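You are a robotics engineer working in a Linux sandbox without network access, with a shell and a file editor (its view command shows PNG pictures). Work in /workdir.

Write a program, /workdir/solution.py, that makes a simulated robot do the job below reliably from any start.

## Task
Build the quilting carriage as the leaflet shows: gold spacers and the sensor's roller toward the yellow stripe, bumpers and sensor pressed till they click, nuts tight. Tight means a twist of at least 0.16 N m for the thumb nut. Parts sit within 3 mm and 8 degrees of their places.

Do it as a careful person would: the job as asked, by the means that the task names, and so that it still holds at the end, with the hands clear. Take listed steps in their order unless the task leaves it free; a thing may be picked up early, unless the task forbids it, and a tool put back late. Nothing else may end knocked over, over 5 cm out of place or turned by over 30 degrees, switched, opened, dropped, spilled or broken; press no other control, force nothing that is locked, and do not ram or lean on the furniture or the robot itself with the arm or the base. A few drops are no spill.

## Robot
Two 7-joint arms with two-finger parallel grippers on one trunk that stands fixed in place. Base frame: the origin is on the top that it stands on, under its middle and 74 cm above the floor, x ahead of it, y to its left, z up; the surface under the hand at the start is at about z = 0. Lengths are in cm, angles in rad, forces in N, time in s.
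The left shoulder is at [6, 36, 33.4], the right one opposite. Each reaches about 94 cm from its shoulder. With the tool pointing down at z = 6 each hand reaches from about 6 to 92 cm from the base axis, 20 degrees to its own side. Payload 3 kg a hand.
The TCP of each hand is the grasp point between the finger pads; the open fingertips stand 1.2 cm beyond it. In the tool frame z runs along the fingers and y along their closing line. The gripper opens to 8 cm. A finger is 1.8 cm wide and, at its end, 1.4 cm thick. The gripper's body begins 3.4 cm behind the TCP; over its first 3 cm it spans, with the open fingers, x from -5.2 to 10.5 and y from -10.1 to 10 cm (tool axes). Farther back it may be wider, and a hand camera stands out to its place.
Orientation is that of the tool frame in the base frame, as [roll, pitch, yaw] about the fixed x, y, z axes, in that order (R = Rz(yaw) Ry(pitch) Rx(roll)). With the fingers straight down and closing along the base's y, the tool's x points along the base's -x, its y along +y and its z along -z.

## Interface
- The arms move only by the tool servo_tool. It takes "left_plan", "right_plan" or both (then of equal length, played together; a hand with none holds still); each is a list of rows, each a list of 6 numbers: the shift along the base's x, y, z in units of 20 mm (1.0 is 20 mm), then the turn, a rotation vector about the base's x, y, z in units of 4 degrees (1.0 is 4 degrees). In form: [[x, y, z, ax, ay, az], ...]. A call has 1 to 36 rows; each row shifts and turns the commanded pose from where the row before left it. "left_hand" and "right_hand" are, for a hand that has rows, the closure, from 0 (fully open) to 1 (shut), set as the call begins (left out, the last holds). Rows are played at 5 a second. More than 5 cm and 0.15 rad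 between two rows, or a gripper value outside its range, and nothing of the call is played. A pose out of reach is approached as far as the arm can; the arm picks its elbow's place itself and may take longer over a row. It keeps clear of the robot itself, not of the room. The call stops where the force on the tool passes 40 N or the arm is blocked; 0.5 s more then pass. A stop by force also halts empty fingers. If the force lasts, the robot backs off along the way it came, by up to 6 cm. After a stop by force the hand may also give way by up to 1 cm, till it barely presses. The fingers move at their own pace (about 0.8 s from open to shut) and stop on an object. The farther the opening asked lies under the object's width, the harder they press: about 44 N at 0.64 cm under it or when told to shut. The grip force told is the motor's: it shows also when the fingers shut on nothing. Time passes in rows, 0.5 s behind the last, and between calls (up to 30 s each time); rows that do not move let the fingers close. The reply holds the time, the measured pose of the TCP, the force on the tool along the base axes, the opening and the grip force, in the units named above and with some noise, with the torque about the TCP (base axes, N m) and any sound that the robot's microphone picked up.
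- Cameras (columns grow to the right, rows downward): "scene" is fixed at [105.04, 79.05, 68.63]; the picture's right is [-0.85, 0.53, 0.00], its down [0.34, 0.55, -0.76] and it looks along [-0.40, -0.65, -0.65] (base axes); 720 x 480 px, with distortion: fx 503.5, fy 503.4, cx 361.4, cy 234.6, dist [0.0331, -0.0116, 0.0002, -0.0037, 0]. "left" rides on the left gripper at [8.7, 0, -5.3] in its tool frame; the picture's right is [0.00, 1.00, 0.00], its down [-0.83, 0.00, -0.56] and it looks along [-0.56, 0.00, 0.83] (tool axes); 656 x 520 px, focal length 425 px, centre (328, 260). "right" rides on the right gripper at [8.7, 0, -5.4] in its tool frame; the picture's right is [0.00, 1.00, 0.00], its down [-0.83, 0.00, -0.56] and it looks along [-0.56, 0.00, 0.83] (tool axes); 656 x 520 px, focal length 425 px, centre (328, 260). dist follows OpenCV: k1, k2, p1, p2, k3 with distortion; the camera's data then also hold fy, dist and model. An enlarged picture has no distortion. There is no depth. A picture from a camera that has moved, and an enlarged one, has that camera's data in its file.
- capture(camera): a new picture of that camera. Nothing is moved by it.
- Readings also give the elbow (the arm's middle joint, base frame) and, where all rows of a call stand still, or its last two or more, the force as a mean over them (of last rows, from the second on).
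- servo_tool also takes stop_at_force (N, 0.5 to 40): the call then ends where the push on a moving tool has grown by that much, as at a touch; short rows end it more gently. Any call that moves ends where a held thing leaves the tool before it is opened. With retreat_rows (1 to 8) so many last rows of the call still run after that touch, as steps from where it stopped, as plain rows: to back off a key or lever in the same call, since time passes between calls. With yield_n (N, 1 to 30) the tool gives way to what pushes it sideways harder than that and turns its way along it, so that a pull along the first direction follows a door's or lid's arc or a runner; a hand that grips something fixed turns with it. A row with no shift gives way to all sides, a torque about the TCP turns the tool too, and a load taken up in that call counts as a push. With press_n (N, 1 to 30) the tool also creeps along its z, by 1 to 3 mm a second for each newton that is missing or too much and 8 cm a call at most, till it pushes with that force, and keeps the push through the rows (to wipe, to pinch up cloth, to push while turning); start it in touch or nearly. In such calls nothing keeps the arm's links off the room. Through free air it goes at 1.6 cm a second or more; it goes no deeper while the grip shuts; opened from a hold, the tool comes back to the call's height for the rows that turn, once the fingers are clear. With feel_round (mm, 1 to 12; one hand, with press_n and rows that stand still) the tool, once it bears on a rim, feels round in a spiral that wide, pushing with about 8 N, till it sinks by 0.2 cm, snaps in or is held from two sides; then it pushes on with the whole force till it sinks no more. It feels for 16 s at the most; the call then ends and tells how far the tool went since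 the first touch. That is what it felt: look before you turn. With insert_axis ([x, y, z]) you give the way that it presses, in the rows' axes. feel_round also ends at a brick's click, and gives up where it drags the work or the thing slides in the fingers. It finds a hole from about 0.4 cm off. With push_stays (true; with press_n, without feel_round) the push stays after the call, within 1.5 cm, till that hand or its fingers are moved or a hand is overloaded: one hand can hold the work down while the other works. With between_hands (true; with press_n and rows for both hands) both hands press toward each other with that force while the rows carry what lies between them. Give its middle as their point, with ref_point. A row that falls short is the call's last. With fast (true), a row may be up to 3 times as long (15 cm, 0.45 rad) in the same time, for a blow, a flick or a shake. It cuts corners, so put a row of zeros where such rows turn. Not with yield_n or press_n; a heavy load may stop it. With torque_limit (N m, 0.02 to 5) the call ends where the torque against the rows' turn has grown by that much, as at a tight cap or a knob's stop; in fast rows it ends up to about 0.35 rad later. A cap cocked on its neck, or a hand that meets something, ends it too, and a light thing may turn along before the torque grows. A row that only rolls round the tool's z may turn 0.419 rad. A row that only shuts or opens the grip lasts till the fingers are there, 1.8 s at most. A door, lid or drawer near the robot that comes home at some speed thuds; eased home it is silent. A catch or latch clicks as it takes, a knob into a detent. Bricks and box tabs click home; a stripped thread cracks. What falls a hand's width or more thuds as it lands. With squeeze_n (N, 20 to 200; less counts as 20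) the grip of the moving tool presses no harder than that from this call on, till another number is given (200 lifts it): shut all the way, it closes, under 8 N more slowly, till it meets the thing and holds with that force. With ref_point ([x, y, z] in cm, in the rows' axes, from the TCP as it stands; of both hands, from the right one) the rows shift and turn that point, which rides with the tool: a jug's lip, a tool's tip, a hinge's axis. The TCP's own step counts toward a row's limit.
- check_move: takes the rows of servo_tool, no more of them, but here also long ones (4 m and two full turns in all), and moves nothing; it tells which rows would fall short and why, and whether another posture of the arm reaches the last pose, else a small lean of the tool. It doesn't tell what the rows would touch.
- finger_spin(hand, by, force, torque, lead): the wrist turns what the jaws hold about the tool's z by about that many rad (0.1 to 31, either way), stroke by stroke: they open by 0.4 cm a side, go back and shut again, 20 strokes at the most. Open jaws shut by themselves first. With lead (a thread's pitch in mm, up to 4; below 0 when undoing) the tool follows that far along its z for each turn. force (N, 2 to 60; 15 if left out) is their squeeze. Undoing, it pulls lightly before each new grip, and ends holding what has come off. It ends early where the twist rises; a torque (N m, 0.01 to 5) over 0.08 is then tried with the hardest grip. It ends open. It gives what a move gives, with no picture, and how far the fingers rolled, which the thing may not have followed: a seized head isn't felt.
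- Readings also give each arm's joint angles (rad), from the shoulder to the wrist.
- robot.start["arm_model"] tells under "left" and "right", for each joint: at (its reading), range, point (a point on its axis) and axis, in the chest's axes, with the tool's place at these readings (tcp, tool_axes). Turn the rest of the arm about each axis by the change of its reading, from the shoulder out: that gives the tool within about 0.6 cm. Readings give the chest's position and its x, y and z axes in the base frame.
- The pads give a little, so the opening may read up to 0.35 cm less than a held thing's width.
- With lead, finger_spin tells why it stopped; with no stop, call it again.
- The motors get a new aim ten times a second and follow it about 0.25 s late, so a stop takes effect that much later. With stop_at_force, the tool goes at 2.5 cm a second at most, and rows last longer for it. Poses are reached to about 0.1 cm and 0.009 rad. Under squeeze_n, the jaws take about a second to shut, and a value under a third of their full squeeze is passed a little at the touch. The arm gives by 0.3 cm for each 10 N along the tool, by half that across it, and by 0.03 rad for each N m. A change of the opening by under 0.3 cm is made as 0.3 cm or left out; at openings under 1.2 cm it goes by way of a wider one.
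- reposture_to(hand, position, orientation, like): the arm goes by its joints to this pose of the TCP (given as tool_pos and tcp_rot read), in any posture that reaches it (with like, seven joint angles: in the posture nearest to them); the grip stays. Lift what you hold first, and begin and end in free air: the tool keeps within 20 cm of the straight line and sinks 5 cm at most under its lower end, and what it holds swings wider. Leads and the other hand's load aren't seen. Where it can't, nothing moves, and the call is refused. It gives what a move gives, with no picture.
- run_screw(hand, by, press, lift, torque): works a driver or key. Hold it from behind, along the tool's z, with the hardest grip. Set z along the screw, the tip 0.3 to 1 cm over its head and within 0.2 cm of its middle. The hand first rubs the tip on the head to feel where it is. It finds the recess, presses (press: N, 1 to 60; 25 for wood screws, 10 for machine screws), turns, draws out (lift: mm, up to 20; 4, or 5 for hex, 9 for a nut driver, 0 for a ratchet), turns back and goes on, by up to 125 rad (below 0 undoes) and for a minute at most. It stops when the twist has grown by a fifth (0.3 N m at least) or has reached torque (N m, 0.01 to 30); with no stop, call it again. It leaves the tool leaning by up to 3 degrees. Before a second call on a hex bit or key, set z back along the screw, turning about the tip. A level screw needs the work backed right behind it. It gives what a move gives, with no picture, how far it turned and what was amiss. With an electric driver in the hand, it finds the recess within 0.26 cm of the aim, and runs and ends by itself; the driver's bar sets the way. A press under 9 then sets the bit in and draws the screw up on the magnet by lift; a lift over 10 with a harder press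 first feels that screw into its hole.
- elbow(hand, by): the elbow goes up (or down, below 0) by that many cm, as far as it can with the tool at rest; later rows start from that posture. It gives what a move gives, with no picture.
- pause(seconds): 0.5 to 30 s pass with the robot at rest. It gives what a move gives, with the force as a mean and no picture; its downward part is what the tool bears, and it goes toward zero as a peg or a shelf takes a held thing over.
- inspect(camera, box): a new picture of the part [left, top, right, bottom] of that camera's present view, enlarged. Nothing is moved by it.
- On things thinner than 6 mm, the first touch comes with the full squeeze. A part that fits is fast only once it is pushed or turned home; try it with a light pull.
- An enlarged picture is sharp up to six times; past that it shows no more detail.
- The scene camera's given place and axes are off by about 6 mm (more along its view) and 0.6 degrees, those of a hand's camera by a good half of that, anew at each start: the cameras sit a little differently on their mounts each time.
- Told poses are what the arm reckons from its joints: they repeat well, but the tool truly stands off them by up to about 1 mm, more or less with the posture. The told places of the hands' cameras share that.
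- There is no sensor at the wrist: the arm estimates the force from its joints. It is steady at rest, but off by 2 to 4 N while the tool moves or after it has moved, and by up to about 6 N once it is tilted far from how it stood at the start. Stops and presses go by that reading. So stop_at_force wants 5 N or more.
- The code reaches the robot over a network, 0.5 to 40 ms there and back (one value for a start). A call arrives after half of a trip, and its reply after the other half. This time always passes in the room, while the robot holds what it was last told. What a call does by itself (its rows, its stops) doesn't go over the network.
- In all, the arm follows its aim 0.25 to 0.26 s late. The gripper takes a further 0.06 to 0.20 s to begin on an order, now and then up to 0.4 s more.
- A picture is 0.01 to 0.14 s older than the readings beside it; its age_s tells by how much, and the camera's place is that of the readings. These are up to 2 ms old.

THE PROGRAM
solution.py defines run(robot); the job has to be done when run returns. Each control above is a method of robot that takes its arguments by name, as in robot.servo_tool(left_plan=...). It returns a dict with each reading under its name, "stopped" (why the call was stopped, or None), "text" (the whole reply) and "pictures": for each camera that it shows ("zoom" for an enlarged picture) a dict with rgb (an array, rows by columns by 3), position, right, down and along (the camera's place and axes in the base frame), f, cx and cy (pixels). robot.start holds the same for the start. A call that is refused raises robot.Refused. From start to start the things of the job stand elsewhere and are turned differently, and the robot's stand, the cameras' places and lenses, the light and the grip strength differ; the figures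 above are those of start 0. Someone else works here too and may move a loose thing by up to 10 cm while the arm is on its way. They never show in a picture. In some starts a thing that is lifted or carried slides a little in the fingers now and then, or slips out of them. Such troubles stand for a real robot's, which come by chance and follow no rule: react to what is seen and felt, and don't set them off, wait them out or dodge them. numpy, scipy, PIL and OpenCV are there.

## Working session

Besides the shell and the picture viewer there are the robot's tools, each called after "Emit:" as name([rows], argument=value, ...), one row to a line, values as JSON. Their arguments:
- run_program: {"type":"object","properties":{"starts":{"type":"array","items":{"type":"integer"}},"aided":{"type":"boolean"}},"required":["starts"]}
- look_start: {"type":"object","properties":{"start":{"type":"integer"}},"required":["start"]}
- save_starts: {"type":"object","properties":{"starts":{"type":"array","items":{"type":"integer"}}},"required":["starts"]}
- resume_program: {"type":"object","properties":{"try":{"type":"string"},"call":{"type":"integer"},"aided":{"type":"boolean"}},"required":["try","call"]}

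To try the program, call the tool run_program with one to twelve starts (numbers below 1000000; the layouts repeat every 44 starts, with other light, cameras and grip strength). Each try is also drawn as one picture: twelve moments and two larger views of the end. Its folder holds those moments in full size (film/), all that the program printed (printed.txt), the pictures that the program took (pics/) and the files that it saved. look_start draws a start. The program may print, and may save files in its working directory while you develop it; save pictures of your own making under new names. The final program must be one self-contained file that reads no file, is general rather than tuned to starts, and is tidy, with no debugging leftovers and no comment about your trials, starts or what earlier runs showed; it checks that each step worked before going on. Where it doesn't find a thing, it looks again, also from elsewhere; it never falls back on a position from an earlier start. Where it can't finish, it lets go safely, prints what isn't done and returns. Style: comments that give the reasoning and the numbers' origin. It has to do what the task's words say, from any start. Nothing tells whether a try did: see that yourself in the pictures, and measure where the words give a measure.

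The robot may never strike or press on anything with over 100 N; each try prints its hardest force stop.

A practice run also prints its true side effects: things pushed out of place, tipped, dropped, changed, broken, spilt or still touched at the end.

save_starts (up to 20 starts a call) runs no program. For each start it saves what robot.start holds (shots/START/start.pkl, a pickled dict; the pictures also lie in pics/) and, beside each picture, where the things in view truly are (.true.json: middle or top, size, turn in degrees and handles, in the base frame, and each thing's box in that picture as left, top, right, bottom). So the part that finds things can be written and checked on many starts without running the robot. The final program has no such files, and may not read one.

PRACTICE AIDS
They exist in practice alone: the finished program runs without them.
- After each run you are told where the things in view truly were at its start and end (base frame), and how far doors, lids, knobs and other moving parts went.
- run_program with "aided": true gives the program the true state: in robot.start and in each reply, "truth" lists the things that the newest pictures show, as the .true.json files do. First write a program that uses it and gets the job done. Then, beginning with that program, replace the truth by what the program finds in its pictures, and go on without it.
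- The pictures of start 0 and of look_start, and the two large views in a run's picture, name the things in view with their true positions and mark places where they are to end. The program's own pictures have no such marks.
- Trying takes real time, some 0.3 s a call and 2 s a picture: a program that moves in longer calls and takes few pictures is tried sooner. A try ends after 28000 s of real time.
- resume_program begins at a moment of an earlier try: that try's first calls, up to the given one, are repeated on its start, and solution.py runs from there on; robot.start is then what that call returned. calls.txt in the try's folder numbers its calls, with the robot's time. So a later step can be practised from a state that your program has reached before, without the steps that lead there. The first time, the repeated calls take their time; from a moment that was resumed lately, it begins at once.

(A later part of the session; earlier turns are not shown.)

```bash
cd /workdir && wc -l src/*.py && cat src/a_head.py src/a_log.py src/b_shapes.py
```

```text
    84 src/a_head.py
    17 src/a_log.py
   243 src/b_shapes.py
   161 src/c_view.py
    90 src/d_colour.py
   247 src/e_arm.py
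   224 src/f_world.py
   107 src/g_survey.py
   128 src/h_locate.py
   305 src/i_plan.py
   193 src/k_build.py
   468 src/l_job.py
    33 src/x_collect.py
    51 src/x_drop.py
    12 src/x_elbow.py
    77 src/x_exp.py
    28 src/x_exp2.py
    34 src/x_full.py
    26 src/x_nut.py
    18 src/x_probe.py
    47 src/x_reach.py
    32 src/x_sensor.py
    43 src/x_twist.py
  2668 total
"""Builds the quilting carriage in the leaflet's order: sensor, bumpers, spacers, wheels, washers, nuts.

Parts are found by colour in pictures from the hand cameras, and located by fitting their known
outlines to the edges in enlarged pictures. Every grasp and every fit is checked by sight or feel.
Lengths are in cm, angles in degrees unless a name says otherwise, forces in N.
"""
import itertools

import cv2
import numpy as np
from scipy.optimize import least_squares
from scipy.spatial.transform import Rotation

UP = np.array([0.0, 0.0, 1.0])


def unit(v):
    return v / np.maximum(np.linalg.norm(v, axis=-1, keepdims=True), 1e-12)


def spin(vector):
    """Rotation matrix of a rotation vector in rad."""
    return cv2.Rodrigues(np.asarray(vector, float))[0]


def turn_z(degrees):
    return spin(np.radians(degrees) * UP)


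def heading(degrees):
    return np.array([np.cos(np.radians(degrees)), np.sin(np.radians(degrees)), 0.0])


def bearing(v):
    return np.degrees(np.arctan2(v[1], v[0]))


def wrap(degrees):
    return (degrees + 180) % 360 - 180


def angle_between(a, b):
    return np.degrees(np.arccos(np.clip(unit(a) @ unit(b), -1, 1)))


def flat_distance(a, b):
    return np.hypot(a[0] - b[0], a[1] - b[1])


class Pose:
    """A rigid placement: position p and rotation matrix R."""

    def __init__(self, p=(0, 0, 0), R=None):
        self.p = np.array(p, float)
        self.R = np.eye(3) if R is None else np.array(R, float)

    def __call__(self, points):
        return np.asarray(points, float) @ self.R.T + self.p

    def __matmul__(self, other):
        return Pose(self(other.p), self.R @ other.R)

    def local(self, points):
        return (np.asarray(points, float) - self.p) @ self.R

    def inverse(self):
        return Pose(-self.p @ self.R, self.R.T)

    def shifted(self, by):
        return Pose(self.p + by, self.R)

    @property
    def axis(self):
        return self.R[:, 2]

    @property
    def yaw(self):
        return bearing(self.R[:, 0])

    @property
    def tilt(self):
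        return angle_between(self.axis, UP)


import time
T0=time.time(); np.set_printoptions(suppress=True,precision=2,linewidth=200)
def log(*a):
    with open("log.txt", "a") as f:
        print(*a, file=f)
N=[0]
def show(v,items,name):
    im=v.rgb.copy()
    for shape,pose in items:
        e=shape.outline(pose.local(v.camera.p)); P=pose(e[:,:3]); P=P[v.shows(P)]
        for u in v.project(P): cv2.circle(im,tuple((u*4).astype(int)),4,(0,255,255),-1,shift=2)
    N[0]+=1; cv2.imwrite(f'v{N[0]:03d}_{name}.jpg',im[...,::-1]); log(f'    [v{N[0]:03d}]')
def short(r):
    skip=('right_','chest','left_','right j','left j','time_s')
    return [l for l in r['text'].split('\n') if not l.startswith(skip)],[k for k in r if not k.startswith(('left','right','chest','text','pictures','time'))]


# ---------------------------------------------------------------- shapes of the things

class Shape:
    """The edges of a thing in its own frame, with the convex solids that can hide them."""

    def __init__(self, spacing=0.1):
        self.spacing = spacing
        self.edges = np.zeros((0, 7))    # point, tangent, weight
        self.barrels = []                # round sides, whose outline depends on the eye
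        self.solids = []                 # (normals, offsets)
        self.corners = []                # of each solid
        self.hull = np.zeros((0, 3))     # all of those together

    def line(self, a, b, weight=1.0, spacing=None):
        self.edges = np.vstack([self.edges, self._segment(a, b, weight, spacing or self.spacing)])
        return self

    @staticmethod
    def _segment(a, b, weight, spacing):
        a, b = np.array(a, float), np.array(b, float)
        n = max(2, int(np.linalg.norm(b - a) / spacing))
        points = a + (np.arange(n)[:, None] + 0.5) / n * (b - a)
        return np.hstack([points, np.tile(unit(b - a), (n, 1)), np.full((n, 1), weight)])

    def circle(self, r, z, weight=1.0, at=(0, 0)):
        t = np.linspace(0, 2 * np.pi, max(20, int(2 * np.pi * r / self.spacing)), endpoint=False)
        c, s = np.cos(t), np.sin(t)
        ring = np.stack([at[0] + r * c, at[1] + r * s, z + 0 * t, -s, c, 0 * t, weight + 0 * t], 1)
        self.edges = np.vstack([self.edges, ring])
        return self

    def polygon(self, corners, z, weight=1.0, spacing=None):
        for a, b in zip(corners, np.roll(corners, -1, 0)):
            self.line([*a, z], [*b, z], weight, spacing)
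        return self

    def prism(self, corners, z0, z1):
        """A solid over an anticlockwise polygon."""
        corners = np.array(corners, float)
        side = unit(np.roll(corners, -1, 0) - corners)
        normals = np.vstack([np.stack([side[:, 1], -side[:, 0], 0 * side[:, 0]], 1), UP, -UP])
        self.solids.append((normals, np.r_[(normals[:-2, :2] * corners).sum(1), z1, -z0]))
        self.corners.append(np.vstack([np.c_[corners, np.full(len(corners), z)] for z in (z0, z1)]))
        self.hull = np.vstack(self.corners)
        return self

    def cylinder(self, r, z0, z1, weight=1.0, at=(0, 0)):
        if weight:
            self.barrels.append((np.array(at, float), r, z0, z1, weight))
        return self.prism(regular(r, 24) + at, z0, z1)

    def hides(self, points, eye):
        """Which points lie behind a solid. Solids are shrunk by 0.1 mm, lest they hide their own edges."""
        hidden = np.zeros(len(points), bool)
        for normals, offsets in self.solids:
            room = offsets - 0.01 - points @ normals.T
            rate = (eye - points) @ normals.T
            t = room / np.where(np.abs(rate) < 1e-9, 1e-9, rate)
            enter = np.where(rate < -1e-9, t, 0).max(1)
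            leave = np.where(rate >= -1e-9, t, 1).min(1)
            hidden |= leave > np.maximum(enter, 0)
        return hidden

    def outline(self, eye, every=1):
        """The edge samples seen from an eye given in the thing's frame."""
        parts = [self.edges]
        for at, r, z0, z1, weight in self.barrels:
            to_eye = eye[:2] - at
            if np.linalg.norm(to_eye) > 1.5 * r:
                for sign in (-1, 1):
                    t = np.arctan2(to_eye[1], to_eye[0]) + sign * np.arccos(r / np.linalg.norm(to_eye))
                    xy = at + r * np.array([np.cos(t), np.sin(t)])
                    parts.append(self._segment([*xy, z0], [*xy, z1], weight, self.spacing))
        edges = np.vstack(parts)[::every]
        return edges[~self.hides(edges[:, :3], eye)]

    def lowest(self, R):
        """How far the thing reaches below its origin when it is turned by R."""
        return -(self.hull @ R[2]).min()


def regular(r, n):
    t = np.arange(n) * 2 * np.pi / n
    return r * np.stack([np.cos(t), np.sin(t)], 1)


def rectangle(x0, x1, y0, y1):
    return np.array([[x0, y0], [x1, y0], [x1, y1], [x0, y1]], float)


# All sizes were measured in enlarged pictures. The plate's frame lies on the table under its
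# middle, with x toward the yellow stripe.
PLATE_HALF = (8.5, 13.0)
PLATE_TOP = 1.0
STUD_TOP = 5.1
PITCH = 0.125       # the studs are M8
NUT_START = 0.17    # a nut slips this far over a stud's chamfer before the thread takes
STUDS = np.array([[5.5, 7.5], [5.5, -7.5], [-5.5, 7.5], [-5.5, -7.5]])    # the stripe's pair first
BUMPER_HOLES = np.array([[0.0, -11.6], [0.0, 11.6]])
SENSOR_HOLES = np.array([[0.0, -1.2], [0.0, 1.2]])
SENSOR_RESTS = 25    # on flat ground the sensor tips this far over its pegs, toward its roller
STRIPE = (7.38, 8.22, -11.8, 11.8)
LETTERING = (-7.45, -6.95, -3.9, 3.9)

# The holder board carries the washers on pegs and has spare holes that take a bumper's stem.
HOLDER_HALF, HOLDER_TOP = (11.5, 10.0), 1.2
HOLDER_HOLES = np.array([[2.8, 5.7], [8.4, 5.7]])
PEGS, PEG_TOP = np.array([[-8.4, -6.9], [-2.8, -6.9], [2.8, -6.9], [8.4, -6.9]]), 2.0
TRAY_HALF, TRAY_TOP = (11.5, 10.5), 0.8


def holes_shape(r, places=((0, 0),)):
    shape = Shape(0.05)
    for at in places:
        shape.circle(r, 0, at=at)
    return shape


def board_shape(half, top, holes=()):
    shape = Shape(0.1).polygon(rectangle(-half[0], half[0], -half[1], half[1]), top, spacing=0.6)
    for at in holes:
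        shape.circle(0.475, top, at=at)
    return shape


def plate_shape(covers=()):
    """The plate's marks and edges; `covers` are (x, y, radius, top) of the parts on it."""
    shape = Shape()
    for x, y, r, top in covers:
        shape.prism(regular(r + 0.1, 10) + (x, y), 0, top)
    for at in STUDS:
        shape.circle(0.3, STUD_TOP, at=at)
    for at in BUMPER_HOLES:
        shape.circle(0.44, PLATE_TOP, at=at)
    for at in SENSOR_HOLES:
        shape.circle(0.34, PLATE_TOP, at=at)
    hx, hy = PLATE_HALF
    for sign in (-1, 1):
        shape.line([sign * hx, 1.5 - hy, PLATE_TOP], [sign * hx, hy - 1.5, PLATE_TOP], 0.5, spacing=0.7)
        shape.line([1.5 - hx, sign * hy, PLATE_TOP], [hx - 1.5, sign * hy, PLATE_TOP], 0.5, spacing=0.5)
    return shape.polygon(rectangle(*STRIPE), PLATE_TOP, spacing=0.5)


def ring_shape(radius, face, half, side_weight):
    """A chamfered ring with a 9 mm bore. Bright steel mirrors the table, so its sides count for little."""
    shape = Shape().cylinder(radius, 0.05 - half, half - 0.05, side_weight).cylinder(face, -half, half, 0)
    for sign in (-1, 1):
        shape.circle(face, sign * half).circle(0.45, sign * half, 1.5).circle(radius, sign * (half - 0.05), side_weight / 2)
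    return shape


def wheel_shape():
    shape = Shape(0.15).cylinder(2.33, -0.8, 0.8, 0)
    for sign in (-1, 1):
        shape.circle(2.33, sign * 0.8).circle(0.85, sign * 0.8).circle(0.45, sign * 0.8, 2)
        shape.circle(2.4, sign * 0.73, 0.5).cylinder(2.4, *sorted([sign * 0.4, sign * 0.73]))
    return shape


def stud_shape():
    """A stud's bright tip, from its top."""
    return Shape(0.05).cylinder(0.4, -0.85, -0.1).circle(0.3, 0, 2).circle(0.4, -0.1)


def stack_shape():
    """The tip hardly shows against a white wheel, whose top lies 1.3 cm under it; so that wheel's rim goes with it."""
    return stud_shape().circle(2.33, -1.3, 0.3).circle(2.4, -1.37, 0.15).cylinder(2.4, -1.7, -1.37, 0.5).cylinder(2.33, -1.7, -1.3, 0)


def hexagon_shape():
    shape = Shape().prism(regular(1.1, 6), -0.6, 0.6).prism(regular(1.155, 6), -0.55, 0.55)
    for sign in (-1, 1):
        shape.polygon(regular(1.1, 6), sign * 0.6).polygon(regular(0.45, 6), sign * 0.6)
        shape.polygon(regular(1.155, 6), sign * 0.55, 0.4)
    for corner in regular(1.155, 6):
        shape.line([*corner, -0.55], [*corner, 0.55], 0.6)
    return shape


def nut_shape():
    """A ribbed knob on a brass boss."""
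    shape = Shape().cylinder(1.27, -0.55, 0.55, 0).cylinder(1.34, -0.46, 0.46).cylinder(0.8, -1.05, -0.55)
    shape.circle(1.27, 0.55).circle(0.43, 0.55, 1.5).circle(1.34, 0.46, 0.3).circle(1.34, -0.48, 0.6)
    return shape.circle(0.8, -0.56).circle(0.8, -1.03).circle(0.43, -1.05)


def bumper_shape():
    """A chamfered head on a tapered stem."""
    shape = Shape().cylinder(1.0, -0.9, 0.7).cylinder(0.8, 0.7, 0.9, 0).cylinder(0.4, -1.37, -0.9, 1.5)
    shape.cylinder(0.27, -1.6, -1.37, 0)
    return shape.circle(1.0, -0.9).circle(1.0, 0.7, 0.7).circle(0.8, 0.9, 0.7).circle(0.27, -1.6)


def sensor_shape():
    """A box on two pegs, with the roller on an arm along x. The box's edges are rounded by about 1 mm."""
    box = rectangle(-1.47, 1.47, -2.17, 2.17)
    shape = Shape(0.15).prism(box, -0.83, 0.82).polygon(box, 0.82).polygon(box, -0.83)
    for corner in box:
        shape.line([*corner, -0.83], [*corner, 0.82], 0.6)
    for at in SENSOR_HOLES:
        shape.cylinder(0.3, -1.55, -0.85, at=at)
    roller = (2.6, 0)
    shape.prism(rectangle(1.5, 3.1, -0.55, 0.55), -0.1, 0.95).cylinder(1.1, 0.95, 1.65, at=roller)
    return shape.circle(1.09, 0.96, at=roller).circle(1.09, 1.65, at=roller).circle(0.3, 1.85, 2, at=roller)


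class Kind:
    """A kind of part. Its frame lies in the middle of what the fingers take, with z up once it is fitted."""

    def __init__(self, name, count, shape, width, colour, tilts, period=0, two_sided=False, shoulder=None):
        self.name, self.count, self.shape, self.colour = name, count, shape, colour
        self.width = width              # between the fingers
        self.tilts = tilts              # the attitudes that it is looked for in
        self.period = period            # the turn about its axis after which it looks the same; 0 if it is round
        self.two_sided = two_sided      # either face may be up
        self.below = shape.lowest(np.eye(3))
        self.shoulder = shoulder or self.below    # the face that it is seated on lies this far under the origin
        self.above = shape.hull[:, 2].max()
        self.radius = np.linalg.norm(shape.hull[:, :2], axis=1).max()

    def attitudes(self):
        """(tilt, rotation) for every way that the part may lie, in steps of 10 or 15 degrees."""
        for tilt in self.tilts:
            level = tilt % 180 == 0
            # Leaning, a hexagon can be rolled any way, and the sensor can lie on either of its ends.
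            rolls = (0,) if level else (0, 15, 30, 45) if self.period == 60 else (0, 90, 270) if self.period and tilt == 90 else (0,)
            for azimuth, roll in itertools.product(range(0, max(self.period, 1), 10) if level else range(0, 360, 15), rolls):
                yield tilt, turn_z(azimuth) @ spin([0, np.radians(tilt), 0]) @ turn_z(roll)


STUD, STACK = stud_shape(), stack_shape()
HOLDER = board_shape(HOLDER_HALF, HOLDER_TOP, HOLDER_HOLES)
TRAY = board_shape(TRAY_HALF, TRAY_TOP)
SENSOR = Kind("sensor", 1, sensor_shape(), 4.4, "azure", (0, 15, -15, 27, -27, 50, -50, -90, 90, -165), 360, shoulder=0.85)
BUMPER = Kind("bumper", 2, bumper_shape(), 2.0, "crimson", (0, 20, 44, 62, 76, 90, 105, 120, 180), shoulder=0.9)
GOLD = Kind("gold spacer", 2, hexagon_shape(), 2.0, "gold", (0, 20, 35, 50, 90), 60, two_sided=True)
ROUND = Kind("round spacer", 2, ring_shape(1.0, 0.95, 0.6, 0.5), 2.0, "steel", (0, 20, 35, 50, 90), two_sided=True)
WHEEL = Kind("wheel", 4, wheel_shape(), 4.8, "white", (0, 12, 22, 35, 90), two_sided=True)
WASHER = Kind("washer", 4, ring_shape(1.1, 1.05, 0.15, 0.3), 2.2, "steel", (0, 15, 30, 55, 90), two_sided=True)
NUT = Kind("thumb nut", 4, nut_shape(), 2.7, "purple", (0, 22, 42, 57, 72, 90, 110, 155, 180))
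KINDS = (SENSOR, BUMPER, GOLD, ROUND, WHEEL, WASHER, NUT)
```

```bash
cd /workdir && cat src/c_view.py src/d_colour.py src/e_arm.py
```

```text
# ---------------------------------------------------------------- pictures and outline fitting

class View:
    """A picture with its camera's pose (axes: right, down, along) and, for a hand camera, the tool's."""

    def __init__(self, picture, correction=Pose(), tool=None, gap=8.0, mat=None):
        self.rgb = np.ascontiguousarray(picture["rgb"], np.uint8)
        axes = np.stack([picture["right"], picture["down"], picture["along"]], 1)
        self.told = Pose(picture["position"], Rotation.from_matrix(axes).as_matrix())
        self.camera = self.told @ correction
        self.f = picture["f"]
        self.centre = np.array([picture["cx"], picture["cy"]])
        if picture.get("dist") is not None:
            lens = np.array([[self.f, 0, self.centre[0]], [0, picture["fy"], self.centre[1]], [0, 0, 1]])
            self.rgb = cv2.undistort(self.rgb, lens, np.array(picture["dist"], float))
        self.tool = tool
        self.fingers = Shape()
        if tool is not None:
            for y0, y1 in ((gap / 2 - 0.05, gap / 2 + 3), (-gap / 2 - 3, -gap / 2 + 0.05)):
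                self.fingers.prism(rectangle(-1.2, 1.2, y0, y1), -4, 1.35)
        self.smooth = cv2.GaussianBlur(self.rgb.astype(np.float32), (0, 0), 1.0)
        self.masked = np.zeros(self.rgb.shape[:2], np.uint8)    # known things, left out of charts and fits
        self.ground = None                                      # where it shows bare ground, once that is asked
        self.mat = mat_colour(self.rgb) if mat is None else mat

    def project(self, points):
        c = self.camera.local(points)
        return self.centre + self.f * c[..., :2] / np.maximum(c[..., 2:], 1e-3)

    def on_level(self, pixel, z):
        """Where the ray through a pixel meets the level z."""
        ray = self.camera.R @ np.r_[(np.asarray(pixel) - self.centre) / self.f, 1]
        return self.camera.p + ray * (z - self.camera.p[2]) / ray[2]

    def scale(self, point):
        """Pixels to the cm at a point."""
        return self.f / max(self.camera.local(point)[2], 1e-3)

    def shows(self, points, border=3):
        uv = self.project(points)
        seen = ((uv > border) & (uv < np.array(self.rgb.shape[1::-1]) - 1 - border)).all(1)
        if self.tool is not None:
            seen &= ~self.fingers.hides(self.tool.local(points), self.tool.local(self.camera.p))
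        return seen

    def silhouette(self, solids):
        """A mask of convex solids, each given by its corners."""
        mask = np.zeros(self.rgb.shape[:2], np.uint8)
        for corners in solids:
            if self.camera.local(corners)[:, 2].min() > 1:
                cv2.fillConvexPoly(mask, cv2.convexHull(self.project(corners).round().astype(np.int32)), 1)
        return mask

    def sample(self, image, uv):
        uv = uv.astype(np.float32)
        return cv2.remap(image, uv[..., 0], uv[..., 1], cv2.INTER_LINEAR, borderMode=cv2.BORDER_REPLICATE)


def match_edges(view, shape, pose, reach):
    """Looks for an edge across each visible sample of the outline, up to `reach` cm to either side.

    Gives the samples (own frame), their normals in the picture, the pixels found, the samples'
    weights and how clear each edge is (0 to 1).
    """
    edges = shape.outline(pose.local(view.camera.p))
    edges = edges[view.shows(pose(edges[:, :3]))]
    if not len(edges):
        return np.zeros((0, 3)), np.zeros((0, 2)), np.zeros((0, 2)), np.zeros(0), np.zeros(0)
    uv = view.project(pose(edges[:, :3]))
    along = unit(view.project(pose(edges[:, :3] + 0.01 * edges[:, 3:6])) - uv)
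    normal = along[:, ::-1] * [1, -1]
    span = max(2.0, reach * view.scale(pose.p))
    steps = np.arange(-np.ceil(span) - 2, np.ceil(span) + 2.5)
    across = uv[:, None] + steps[None, :, None] * normal[:, None]
    profile = sum(view.sample(view.smooth, across + k * along[:, None]) for k in (-1.5, 0, 1.5)) / 3
    slope = np.linalg.norm(profile[:, 2:] - profile[:, :-2], axis=2) / 2
    slope /= profile.mean((1, 2))[:, None] + 20    # relative to the brightness, so that shade does not weaken an edge
    inner, steps = slope[:, 1:-1], steps[2:-2]
    peak = (inner >= slope[:, :-2]) & (inner > slope[:, 2:])
    best = (peak * np.sqrt(inner) * np.exp(-(steps / span) ** 2)).argmax(1)
    rows = np.arange(len(uv))
    a, b, c = (slope[rows, best + k] for k in range(3))
    offset = steps[best] + np.clip((a - c) / (2 * np.minimum(a - 2 * b + c, -1e-9)), -0.5, 0.5)
    # Grain and wood fibres give slopes of up to 0.015 a pixel, the parts' edges 0.04 and more.
    clear = peak[rows, best] * np.clip((b - 0.012) / 0.03, 0, 1)
    found = uv + offset[:, None] * normal
    known = view.sample(view.masked, found[None])[0] > 0    # another thing's edge tells nothing for this one, and little against it
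    return edges[:, :3], normal, found, edges[:, 6] * np.where(known, 0.3, 1), clear * ~known


def edge_support(views, shape, pose):
    """The share of the visible outline that lies on an edge of the pictures."""
    hit = total = 0.0
    for view in views:
        points, normal, found, weight, clear = match_edges(view, shape, pose, 0.04)
        miss = ((found - view.project(pose(points))) * normal).sum(1) / max(1.0, 0.035 * view.scale(pose.p))
        hit += (weight * clear * np.exp(-0.5 * miss ** 2)).sum()
        total += weight.sum()
    return hit / max(total, 10.0)


def fit_pose(views, shape, pose, play, floor=None, reaches=(0.2, 0.15, 0.1, 0.07, 0.05, 0.04, 0.03), frame=np.eye(3)):
    """Draws a pose onto the pictures' edges.

    `play` is how far the start may be off: three shifts (cm) and three turns (degrees) in the axes
    of `frame`. With `floor`, the thing's lowest point is taken to rest at that level.
    """
    sigma = np.r_[play[:3], np.radians(play[3:])]
    prior = np.kron(np.eye(2), frame.T) / sigma[:, None]
    start = pose
    for reach in reaches:
        drift = np.r_[pose.p - start.p, Rotation.from_matrix(pose.R @ start.R.T).as_rotvec()]
        rows, misses = [prior], [-prior @ drift]
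        for view in views:
            points, normal, found, weight, clear = match_edges(view, shape, pose, reach)
            world = pose(points)
            c = view.camera.local(world)
            slope = np.c_[normal, -(normal * c[:, :2]).sum(1) / c[:, 2]] * view.f / c[:, 2:] @ view.camera.R.T
            miss = ((found - view.project(world)) * normal).sum(1)
            scale = view.scale(pose.p)
            trust = np.sqrt(weight * clear / (1 + (miss / max(0.8, 0.4 * reach * scale)) ** 2) ** 2)
            trust /= max(1.0, 0.04 * scale)    # one sample is good to about a pixel or 0.4 mm
            rows.append(np.c_[slope, np.cross(world - pose.p, slope)] * trust[:, None])
            misses.append(miss * trust)
        if floor is not None:
            rows.append(np.array([[0, 0, 1, 0, 0, 0]]) / 0.02)
            misses.append([(floor + shape.lowest(pose.R) - pose.p[2]) / 0.02])
        step = np.linalg.lstsq(np.vstack(rows), np.concatenate(misses), rcond=None)[0]
        pose = Pose(pose.p + step[:3], spin(step[3:]) @ pose.R)
    return pose


class Chart:
    """A level of the world as a picture from straight above: rows run along x, columns along y."""

    def __init__(self, low, high, per_cm):
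        self.low, self.per_cm = np.array(low[:2], float), per_cm
        axes = [np.arange(low[k], high[k], 1 / per_cm) for k in (0, 1)]
        self.xy = np.stack(np.meshgrid(*axes, indexing="ij"), -1)

    def points(self, z):
        return np.dstack([self.xy, np.full(self.xy.shape[:2], z)])

    def draw(self, view, z):
        """The view's colours at level z, and where it shows that level."""
        points = self.points(z)
        blur = 0.4 * view.scale(points.mean((0, 1))) / self.per_cm
        image = view.rgb.astype(np.float32)
        if 0.6 < blur < 8:
            image = cv2.GaussianBlur(image, (0, 0), blur)
        uv = view.project(points)
        seen = view.shows(points.reshape(-1, 3)).reshape(points.shape[:2])
        return view.sample(image, uv), seen & (view.sample(view.masked, uv) == 0)

    def cell(self, point):
        return np.round((np.asarray(point)[..., :2] - self.low) * self.per_cm).astype(int)

    def point(self, cell, z=0.0):
        return np.r_[self.low + np.asarray(cell) / self.per_cm, z]


# ---------------------------------------------------------------- colours

class Colours:
    """Tells the materials apart by log(R/G), log(B/G) and log(G), each taken relative to the green mat.

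    The mat is in every wide picture, so this cancels the camera's cast and exposure. Measured values:
    mat (0, 0, 0), plate (0.36, 0.19, -0.5), wood (0.46, -0.07, 0.3), paper and steel (0.35, 0.15, any).
    """

    def __init__(self, rgb, mat):
        r, g, b = np.moveaxis(np.log(rgb.astype(np.float32) + 4), -1, 0)
        red, blue, light = r - g - mat[0], b - g - mat[1], g - mat[2]
        self.mat = (red < 0.17) & (blue < 0.17)
        self.wood = (red > 0.3) & (red < 0.68) & (blue > -0.24) & (blue < 0.05) & (light > -0.7)
        self.grey = (red > 0.17) & (red < 0.55) & (blue > 0.05) & (blue < 0.32)
        self.yellow = (red > 0.25) & (red < 0.95) & (blue < -0.27)
        self.dark = self.grey & (light < 0.05)
        self.black = self.grey & (light < -0.25)
        self.pale = self.grey & (light > -0.1)
        self.ground = self.mat | self.wood
        self.white = self.grey & (light > 0.1)
        self.steel = self.grey & ~self.black
        self.gold = self.yellow
        self.crimson = (red > 1.2) & (blue > -0.3) & (blue < 0.42)
        self.purple = (red > 0.58) & (red < 1.45) & (blue > 0.27) & (blue > 0.33 * red)
        self.azure = (blue > 0.42) & (red < 0.35)


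def mat_colour(rgb):
    """The mat's log colour in a picture: the median of its greenest pixels."""
    r, g, b = np.log(rgb[::3, ::3].reshape(-1, 3).astype(np.float32) + 4).T
    green = (r - g < -0.14) & (b - g < -0.04) & (g > 3.8)
    if green.sum() < 200:
        return np.array([-0.27, -0.17, 4.75])    # the usual value
    return np.median(np.stack([r - g, b - g, g], 1)[green], 0)


def material_maps(views, chart, z, names):
    """For each material, the share of the views that show it at each place. Near and steep views count most."""
    maps, total = dict.fromkeys(names, 0.0), 1e-9
    for view in views:
        rgb, seen = chart.draw(view, z)
        colours = Colours(rgb, view.mat)
        ray = view.camera.p - chart.points(z)
        weight = seen * (30 * ray[..., 2] / (ray ** 2).sum(2)) ** 4
        for name in names:
            maps[name] = maps[name] + getattr(colours, name) * weight
        total = total + weight
    return {name: (maps[name] / total).astype(np.float32) for name in names}


def find_pattern(chart, maps, patches, yaws, allowed=True):
    """The best place and yaw for a pattern of (rectangle, material, weight) patches, with its score."""
    half = int(max(np.linalg.norm(rectangle(*box), axis=1).max() for box, _, _ in patches) * chart.per_cm) + 1
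    grid = np.stack(np.meshgrid(*[np.arange(-half, half + 1) / chart.per_cm] * 2, indexing="ij"), -1)
    best = (-np.inf, None)
    for yaw in yaws:
        x, y = np.moveaxis(grid @ turn_z(yaw)[:2, :2], -1, 0)
        kernels = {}
        for (x0, x1, y0, y1), name, weight in patches:
            inside = np.clip(np.minimum.reduce([x - x0, x1 - x, y - y0, y1 - y]) * chart.per_cm + 0.5, 0, 1)
            kernels[name] = kernels.get(name, 0) + weight * inside / inside.sum()
        score = sum(cv2.filter2D(maps[name], -1, kernel, borderType=cv2.BORDER_CONSTANT)
                    for name, kernel in kernels.items())
        score = np.where(allowed, score, -np.inf)
        cell = np.unravel_index(score.argmax(), score.shape)
        if score[cell] > best[0]:
            best = (score[cell], Pose(chart.point(cell), turn_z(yaw)))
    return best


def surround(hx, hy, width, name, weight):
    """Patches for a band round a rectangle."""
    bands = [(-hx - width, -hx, -hy, hy), (hx, hx + width, -hy, hy),
             (-hx, hx, -hy - width, -hy), (-hx, hx, hy, hy + width)]
    return [(band, name, weight / 4) for band in bands]


def spot_plate(views):
    """The plate's rough pose: a dark rectangle with a yellow stripe and mat round it. None if not seen."""
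    chart = Chart((10, -45), (90, 60), 2)
    maps = material_maps(views, chart, PLATE_TOP, ("dark", "yellow", "mat"))
    hx, hy = PLATE_HALF
    patches = [((-hx, STRIPE[0], -hy, hy), "dark", 1), (STRIPE, "yellow", 0.7)]
    patches += surround(hx, hy, 2, "dark", -0.5) + surround(hx, hy, 2, "mat", 0.5)
    rough = find_pattern(chart, maps, patches, np.arange(0, 360, 6))[1]
    score, pose = find_pattern(chart, maps, patches, rough.yaw + np.arange(-5, 5.1))
    return pose if score > 0.8 else None


# ---------------------------------------------------------------- the arms

CAMERA_AT = np.array([8.7, 0, -5.3])         # the hand camera in the tool frame
CAMERA_LOOKS = np.array([-0.562, 0, 0.827])
TIP = 1.3                                    # the fingertips touch down this far beyond the TCP
FULL_GAP = 8.0


class Trouble(Exception):
    """A step went wrong in a way that looking again and trying anew may mend."""


class Missing(Trouble):
    """A thing is not where it was believed to be."""


class Stance:
    """A tool pose with the closing line level.

    At yaw 0 the camera is on the robot's side of the hand and looks ahead. `lean` tips the hand
    about the closing line; above 0 it lifts the camera.
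    """

    def __init__(self, p, yaw, lean=0.0):
        self.p, self.yaw, self.lean = np.array(p, float), float(yaw), float(lean)
        self.R = turn_z(yaw) @ spin([0, np.radians(lean), 0]) @ np.diag([-1.0, 1, -1])

    @property
    def pose(self):
        return Pose(self.p, self.R)

    def shifted(self, by):
        return Stance(self.p + by, self.yaw, self.lean)

    def at_height(self, z):
        return Stance([self.p[0], self.p[1], z], self.yaw, self.lean)

    def toward(self, other, share):
        return Stance(self.p + share * (other.p - self.p), self.yaw + share * (other.yaw - self.yaw),
                      self.lean + share * (other.lean - self.lean))

    @staticmethod
    def placing(in_tool, point, yaw, lean=0.0):
        """The stance that brings a point of the tool frame to a point of the world."""
        return Stance(point - Stance(point, yaw, lean).R @ in_tool, yaw, lean)


def steps_along(stances, shift=3.0, turn=7.0):
    """Cuts a path into steps; the defaults stay under a row's limits of 5 cm and 0.15 rad."""
    steps = []
    for a, b in zip(stances, stances[1:]):
        need = max(np.linalg.norm(b.p - a.p) / shift, np.hypot(b.yaw - a.yaw, b.lean - a.lean) / turn)
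        n = int(np.ceil(need - 1e-6))
        steps += [a.toward(b, (k + 1) / n) for k in range(n)]
    return steps


def rows_through(poses):
    """servo_tool rows (20 mm and 4 degrees a unit) from each pose to the next."""
    return [[*map(float, (b.p - a.p) / 2), *map(float, Rotation.from_matrix(b.R @ a.R.T).as_rotvec(degrees=True) / 4)]
            for a, b in zip(poses, poses[1:])]


class Arm:
    def __init__(self, robot, side):
        self.robot, self.side = robot, side
        self.sign = 1 if side == "left" else -1
        self.shoulder = np.array(robot.start["chest position"]) + robot.start["arm_model"][side]["point"][0]
        self.correction = Pose()     # from the camera's told pose to its true one
        self.bias = np.zeros(3)      # from the told position to the true one
        self.read(robot.start)
        self.aim = self.stance = None    # where the next rows start from, and the stance last asked for
        self.take_stock()
        self.wide = robot.start["pictures"].get(side) or robot.capture(camera=side)["pictures"][side]
        self.mount = self.pose.inverse() @ View(self.wide).told
        self.mat = None              # the mat's colour in this camera, for close pictures that show none of it
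        self.opening = self.gap
        self.parked = self.holding = False
        self.sounds = ""             # heard since this was last cleared

    def read(self, reply):
        self.reply = reply
        turned = Rotation.from_euler("xyz", reply[self.side + "_tcp_rot"]).as_matrix()
        self.pose = Pose(reply[self.side + "_tool_pos"] + self.bias, turned)
        self.gap = reply[self.side + "_finger_gap"]
        self.joints, self.elbow = reply[self.side + "_joint angles"], reply[self.side + "_elbow"]

    def middle_yaw(self, p):
        """The yaw in the middle of the last joint's range: 45 degrees inward of the arm."""
        return bearing(p - self.shoulder) - 45 * self.sign

    def unwound(self, p, yaw):
        """The same yaw, as the last joint gets there."""
        return self.middle_yaw(p) + wrap(yaw - self.middle_yaw(p))

    def wrist(self, stance):
        """The wrist's centre: 20.7 cm up the tool and 8.8 cm off its axis (arm_model), toward the shoulder."""
        z = stance.R[:, 2]
        on_axis = stance.p - 20.7 * z
        back = self.shoulder - on_axis
        return on_axis + 8.8 * unit(back - (back @ z) * z)

    def links(self, stance):
        """Points from the wrist to the elbow (the fifth) and up the upper arm; the links are 39.3 and 32.7 cm long.

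        The last point is the forearm's end, which holds the wrist from the right.
        """
        wrist = self.wrist(stance)
        span = np.linalg.norm(self.shoulder - wrist)
        back = (self.shoulder - wrist) / span
        cosine = np.clip((39.3 ** 2 + span ** 2 - 32.7 ** 2) / (2 * 39.3 * span), -1, 1)
        elbow = wrist + 39.3 * (cosine * back + np.sqrt(1 - cosine ** 2) * unit(UP - back[2] * back))
        right = unit(np.cross(back, stance.R[:, 2]))
        return np.vstack([np.linspace(wrist, elbow, 5), np.linspace(elbow, self.shoulder, 5)[1:-1], wrist + 7.5 * right])

    @property
    def sag(self):
        """How far the elbow is under the top of its circle, where `links` takes it to be."""
        return self.links(self.stance)[4, 2] - self.elbow[2]

    def lift_elbow(self):
        self.read(self.robot.elbow(hand=self.side, by=float(self.sag)))
        self.aim = self.pose
        log("ELBOW", self.side, self.sag, self.joints)

    def reposture(self, stance):
        """Goes to a stance by the joints, with the third and fifth at 0, which puts the elbow on top. Tells if it could."""
        out = np.radians(bearing(stance.p - self.shoulder))
        like = np.array([-self.sign * out, 0.1, 0, 2.0, 0, 1.1, self.sign * (np.radians(stance.yaw) - out)])
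        try:
            self.read(self.robot.reposture_to(hand=self.side, position=(stance.p - self.bias).tolist(), like=like.tolist(),
                                              orientation=Rotation.from_matrix(stance.R).as_euler("xyz").tolist()))
        except self.robot.Refused:
            return False
        self.take_stock()
        log("UNWIND", self.side, self.sag, self.joints, self.reply["time_s"])
        return True

    def slack(self, stance):
        """How far (cm) a stance is from the ends of the arm's reach; 10 degrees of the last joint count as 1 cm."""
        stretch = np.linalg.norm(self.wrist(stance) - self.shoulder)    # the links fold from 20 to 71.9 cm
        twist = stance.yaw - self.middle_yaw(stance.p)                  # the joint turns 164 degrees either way
        swing = bearing(stance.p - self.shoulder)                       # from behind its foot the arm finds no way back
        # check_move keeps the hand's axis about 12 cm from its own foot, 20 from the other and 13 from the mast.
        keep_off = min(flat_distance(point, centre) - radius for point in (stance.p, stance.pose(-20 * UP))
                       for centre, radius in ((self.shoulder, 12), (self.shoulder * [1, -1, 1], 20), ((0, 0), 13)))
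        return min(71.0 - stretch, stretch - 21.0, (152 - abs(twist)) / 10, (125 - abs(swing)) / 10, keep_off)

    def can_follow(self, stances):
        """Asks the robot whether the arm gets through these stances from where it is."""
        steps = steps_along([self.stance] + stances, shift=15, turn=45)
        if not steps:
            return True
        try:
            reply = self.robot.check_move(**{self.side + "_plan": rows_through([self.aim] + [s.pose for s in steps])})
        except self.robot.Refused:
            return False
        return "would fall short" not in reply["text"]

    def play(self, poses, opening=None, **options):
        """One servo_tool call through these poses."""
        if opening is not None:
            self.opening, self.holding = opening, False
            options[self.side + "_hand"] = float(np.clip(1 - opening / FULL_GAP, 0, 1))
        self.parked = False
        rows = rows_through([self.aim] + poses)
        self.read(self.robot.servo_tool(**{self.side + "_plan": rows}, **options))
        self.aim = poses[-1]
        self.sounds += str(self.reply.get("heard", ""))
        log("  ", self.side[0], len(rows), {k: v for k, v in options.items() if "hand" not in k} or "", self.pose.p.round(2), "miss", (self.pose.p - self.aim.p).round(2), "gap", self.gap, "q3", round(self.joints[2], 1), "sag", round(self.links(Stance(self.pose.p, bearing(self.pose.R[:, 1]) - 90, np.degrees(np.arcsin(-self.pose.axis @ heading(bearing(self.pose.R[:, 1]) - 90)))))[4, 2] - self.elbow[2]), (self.reply["stopped"] or "")[:75], self.reply.get("heard", ""))
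        if self.holding and (self.gap < 0.8 or "left the tool" in (self.reply["stopped"] or "")):    # no part is that thin
            self.holding = False
            self.take_stock()
            raise Missing("a part slipped out of the fingers")

    def take_stock(self):
        """Takes the measured pose for the commanded one, after a call that ended where the robot chose."""
        yaw = bearing(self.pose.R[:, 1]) - 90
        lean = np.degrees(np.arcsin(-self.pose.axis @ heading(yaw)))
        self.aim, self.stance = self.pose, Stance(self.pose.p, self.unwound(self.pose.p, yaw), lean)

    def move(self, stances, opening=None, shift=3.0, turn=7.0):
        """Goes through free air. Rows are relative, so each move starts from the measured pose."""
        steps, second_try = steps_along([self.stance] + stances, shift, turn) + stances[-1:], False
        while steps:
            batch, steps = steps[:36], steps[36:]
            self.play([s.pose for s in batch], opening)
            short = np.linalg.norm(self.pose.p - self.aim.p)
            self.aim, self.stance = self.pose, batch[-1]
            if self.reply["stopped"] or short > 0.5:
                self.take_stock()
                if self.reply["stopped"] or second_try or short > 2.5:
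                    raise Trouble(f"the {self.side} arm fell short: {self.reply['stopped'] or 'out of reach'}")
                steps, second_try = steps_along([self.stance, batch[-1]], shift, turn) + steps, True

    def approach(self, goal, heights):
        """Comes down over a stance in stages.

        The joints stick by about 1 mm, on the side that they came from. While they keep turning
        the same way that lag stays the same, and each stage takes out what the last one left.
        """
        for height in heights:
            self.move([goal.shifted(height * UP)], shift=1.2)

    def feel(self, goal, force=6.0, step=0.4):
        """Goes straight to a stance but stops at a touch; short steps touch gently. Tells whether it touched."""
        start = self.stance
        steps = steps_along([start, goal], max(step, np.linalg.norm(goal.p - start.p) / 35))
        self.play([s.pose for s in steps] + [goal.pose], stop_at_force=force)
        self.stance = goal
        if self.reply["stopped"]:
            self.take_stock()
            self.stance = Stance(self.pose.p, goal.yaw, goal.lean)
        return bool(self.reply["stopped"])

    def set_fingers(self, opening):
        """A row that only works the fingers lasts till they are there."""
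        self.play([self.aim], opening)

    def lift_off(self, opening):
        self.set_fingers(opening)
        self.move([self.stance.shifted(1.5 * UP)], shift=0.5)
        self.move([self.stance.shifted(3.5 * UP)])

    def spin(self, by, torque):
        """Turns a nut down its thread by so many rad. Gives how far the fingers went and whether it bore the torque."""
        self.read(self.robot.finger_spin(hand=self.side, by=by, lead=10 * PITCH, torque=torque))
        self.take_stock()
        log("spin", by, torque, self.pose.p, round(self.stance.yaw), self.gap, self.reply["fingers rolled"], self.reply["strokes"], self.reply["stopped"], self.reply["time_s"], round(time.time() - T0))
        return self.reply["fingers rolled"], "torque asked for" in self.reply["text"]

    def look(self, point=None, half=None):
        """A picture; with a point, enlarged to `half` cm round it."""
        if point is None:
            picture = self.robot.capture(camera=self.side)["pictures"][self.side]
        else:
            wide = self.wide
            size = np.array(wide["rgb"].shape[1::-1], float)
            c = (self.pose @ self.mount).local(point)
            middle = np.array([wide["cx"], wide["cy"]]) + wide["f"] * c[:2] / c[2]
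            box = size * np.clip(2 * half * wide["f"] / c[2] / size[1], 1 / 6, 0.95)    # sharp up to six times
            corner = np.clip(middle - box / 2, 0, size - box)
            picture = self.robot.inspect(camera=self.side, box=[int(v) for v in (*corner, *(corner + box))])["pictures"]["zoom"]
        return View({**picture, "position": picture["position"] + self.bias}, self.correction, self.pose, self.gap,
                    None if point is None else self.mat)
```

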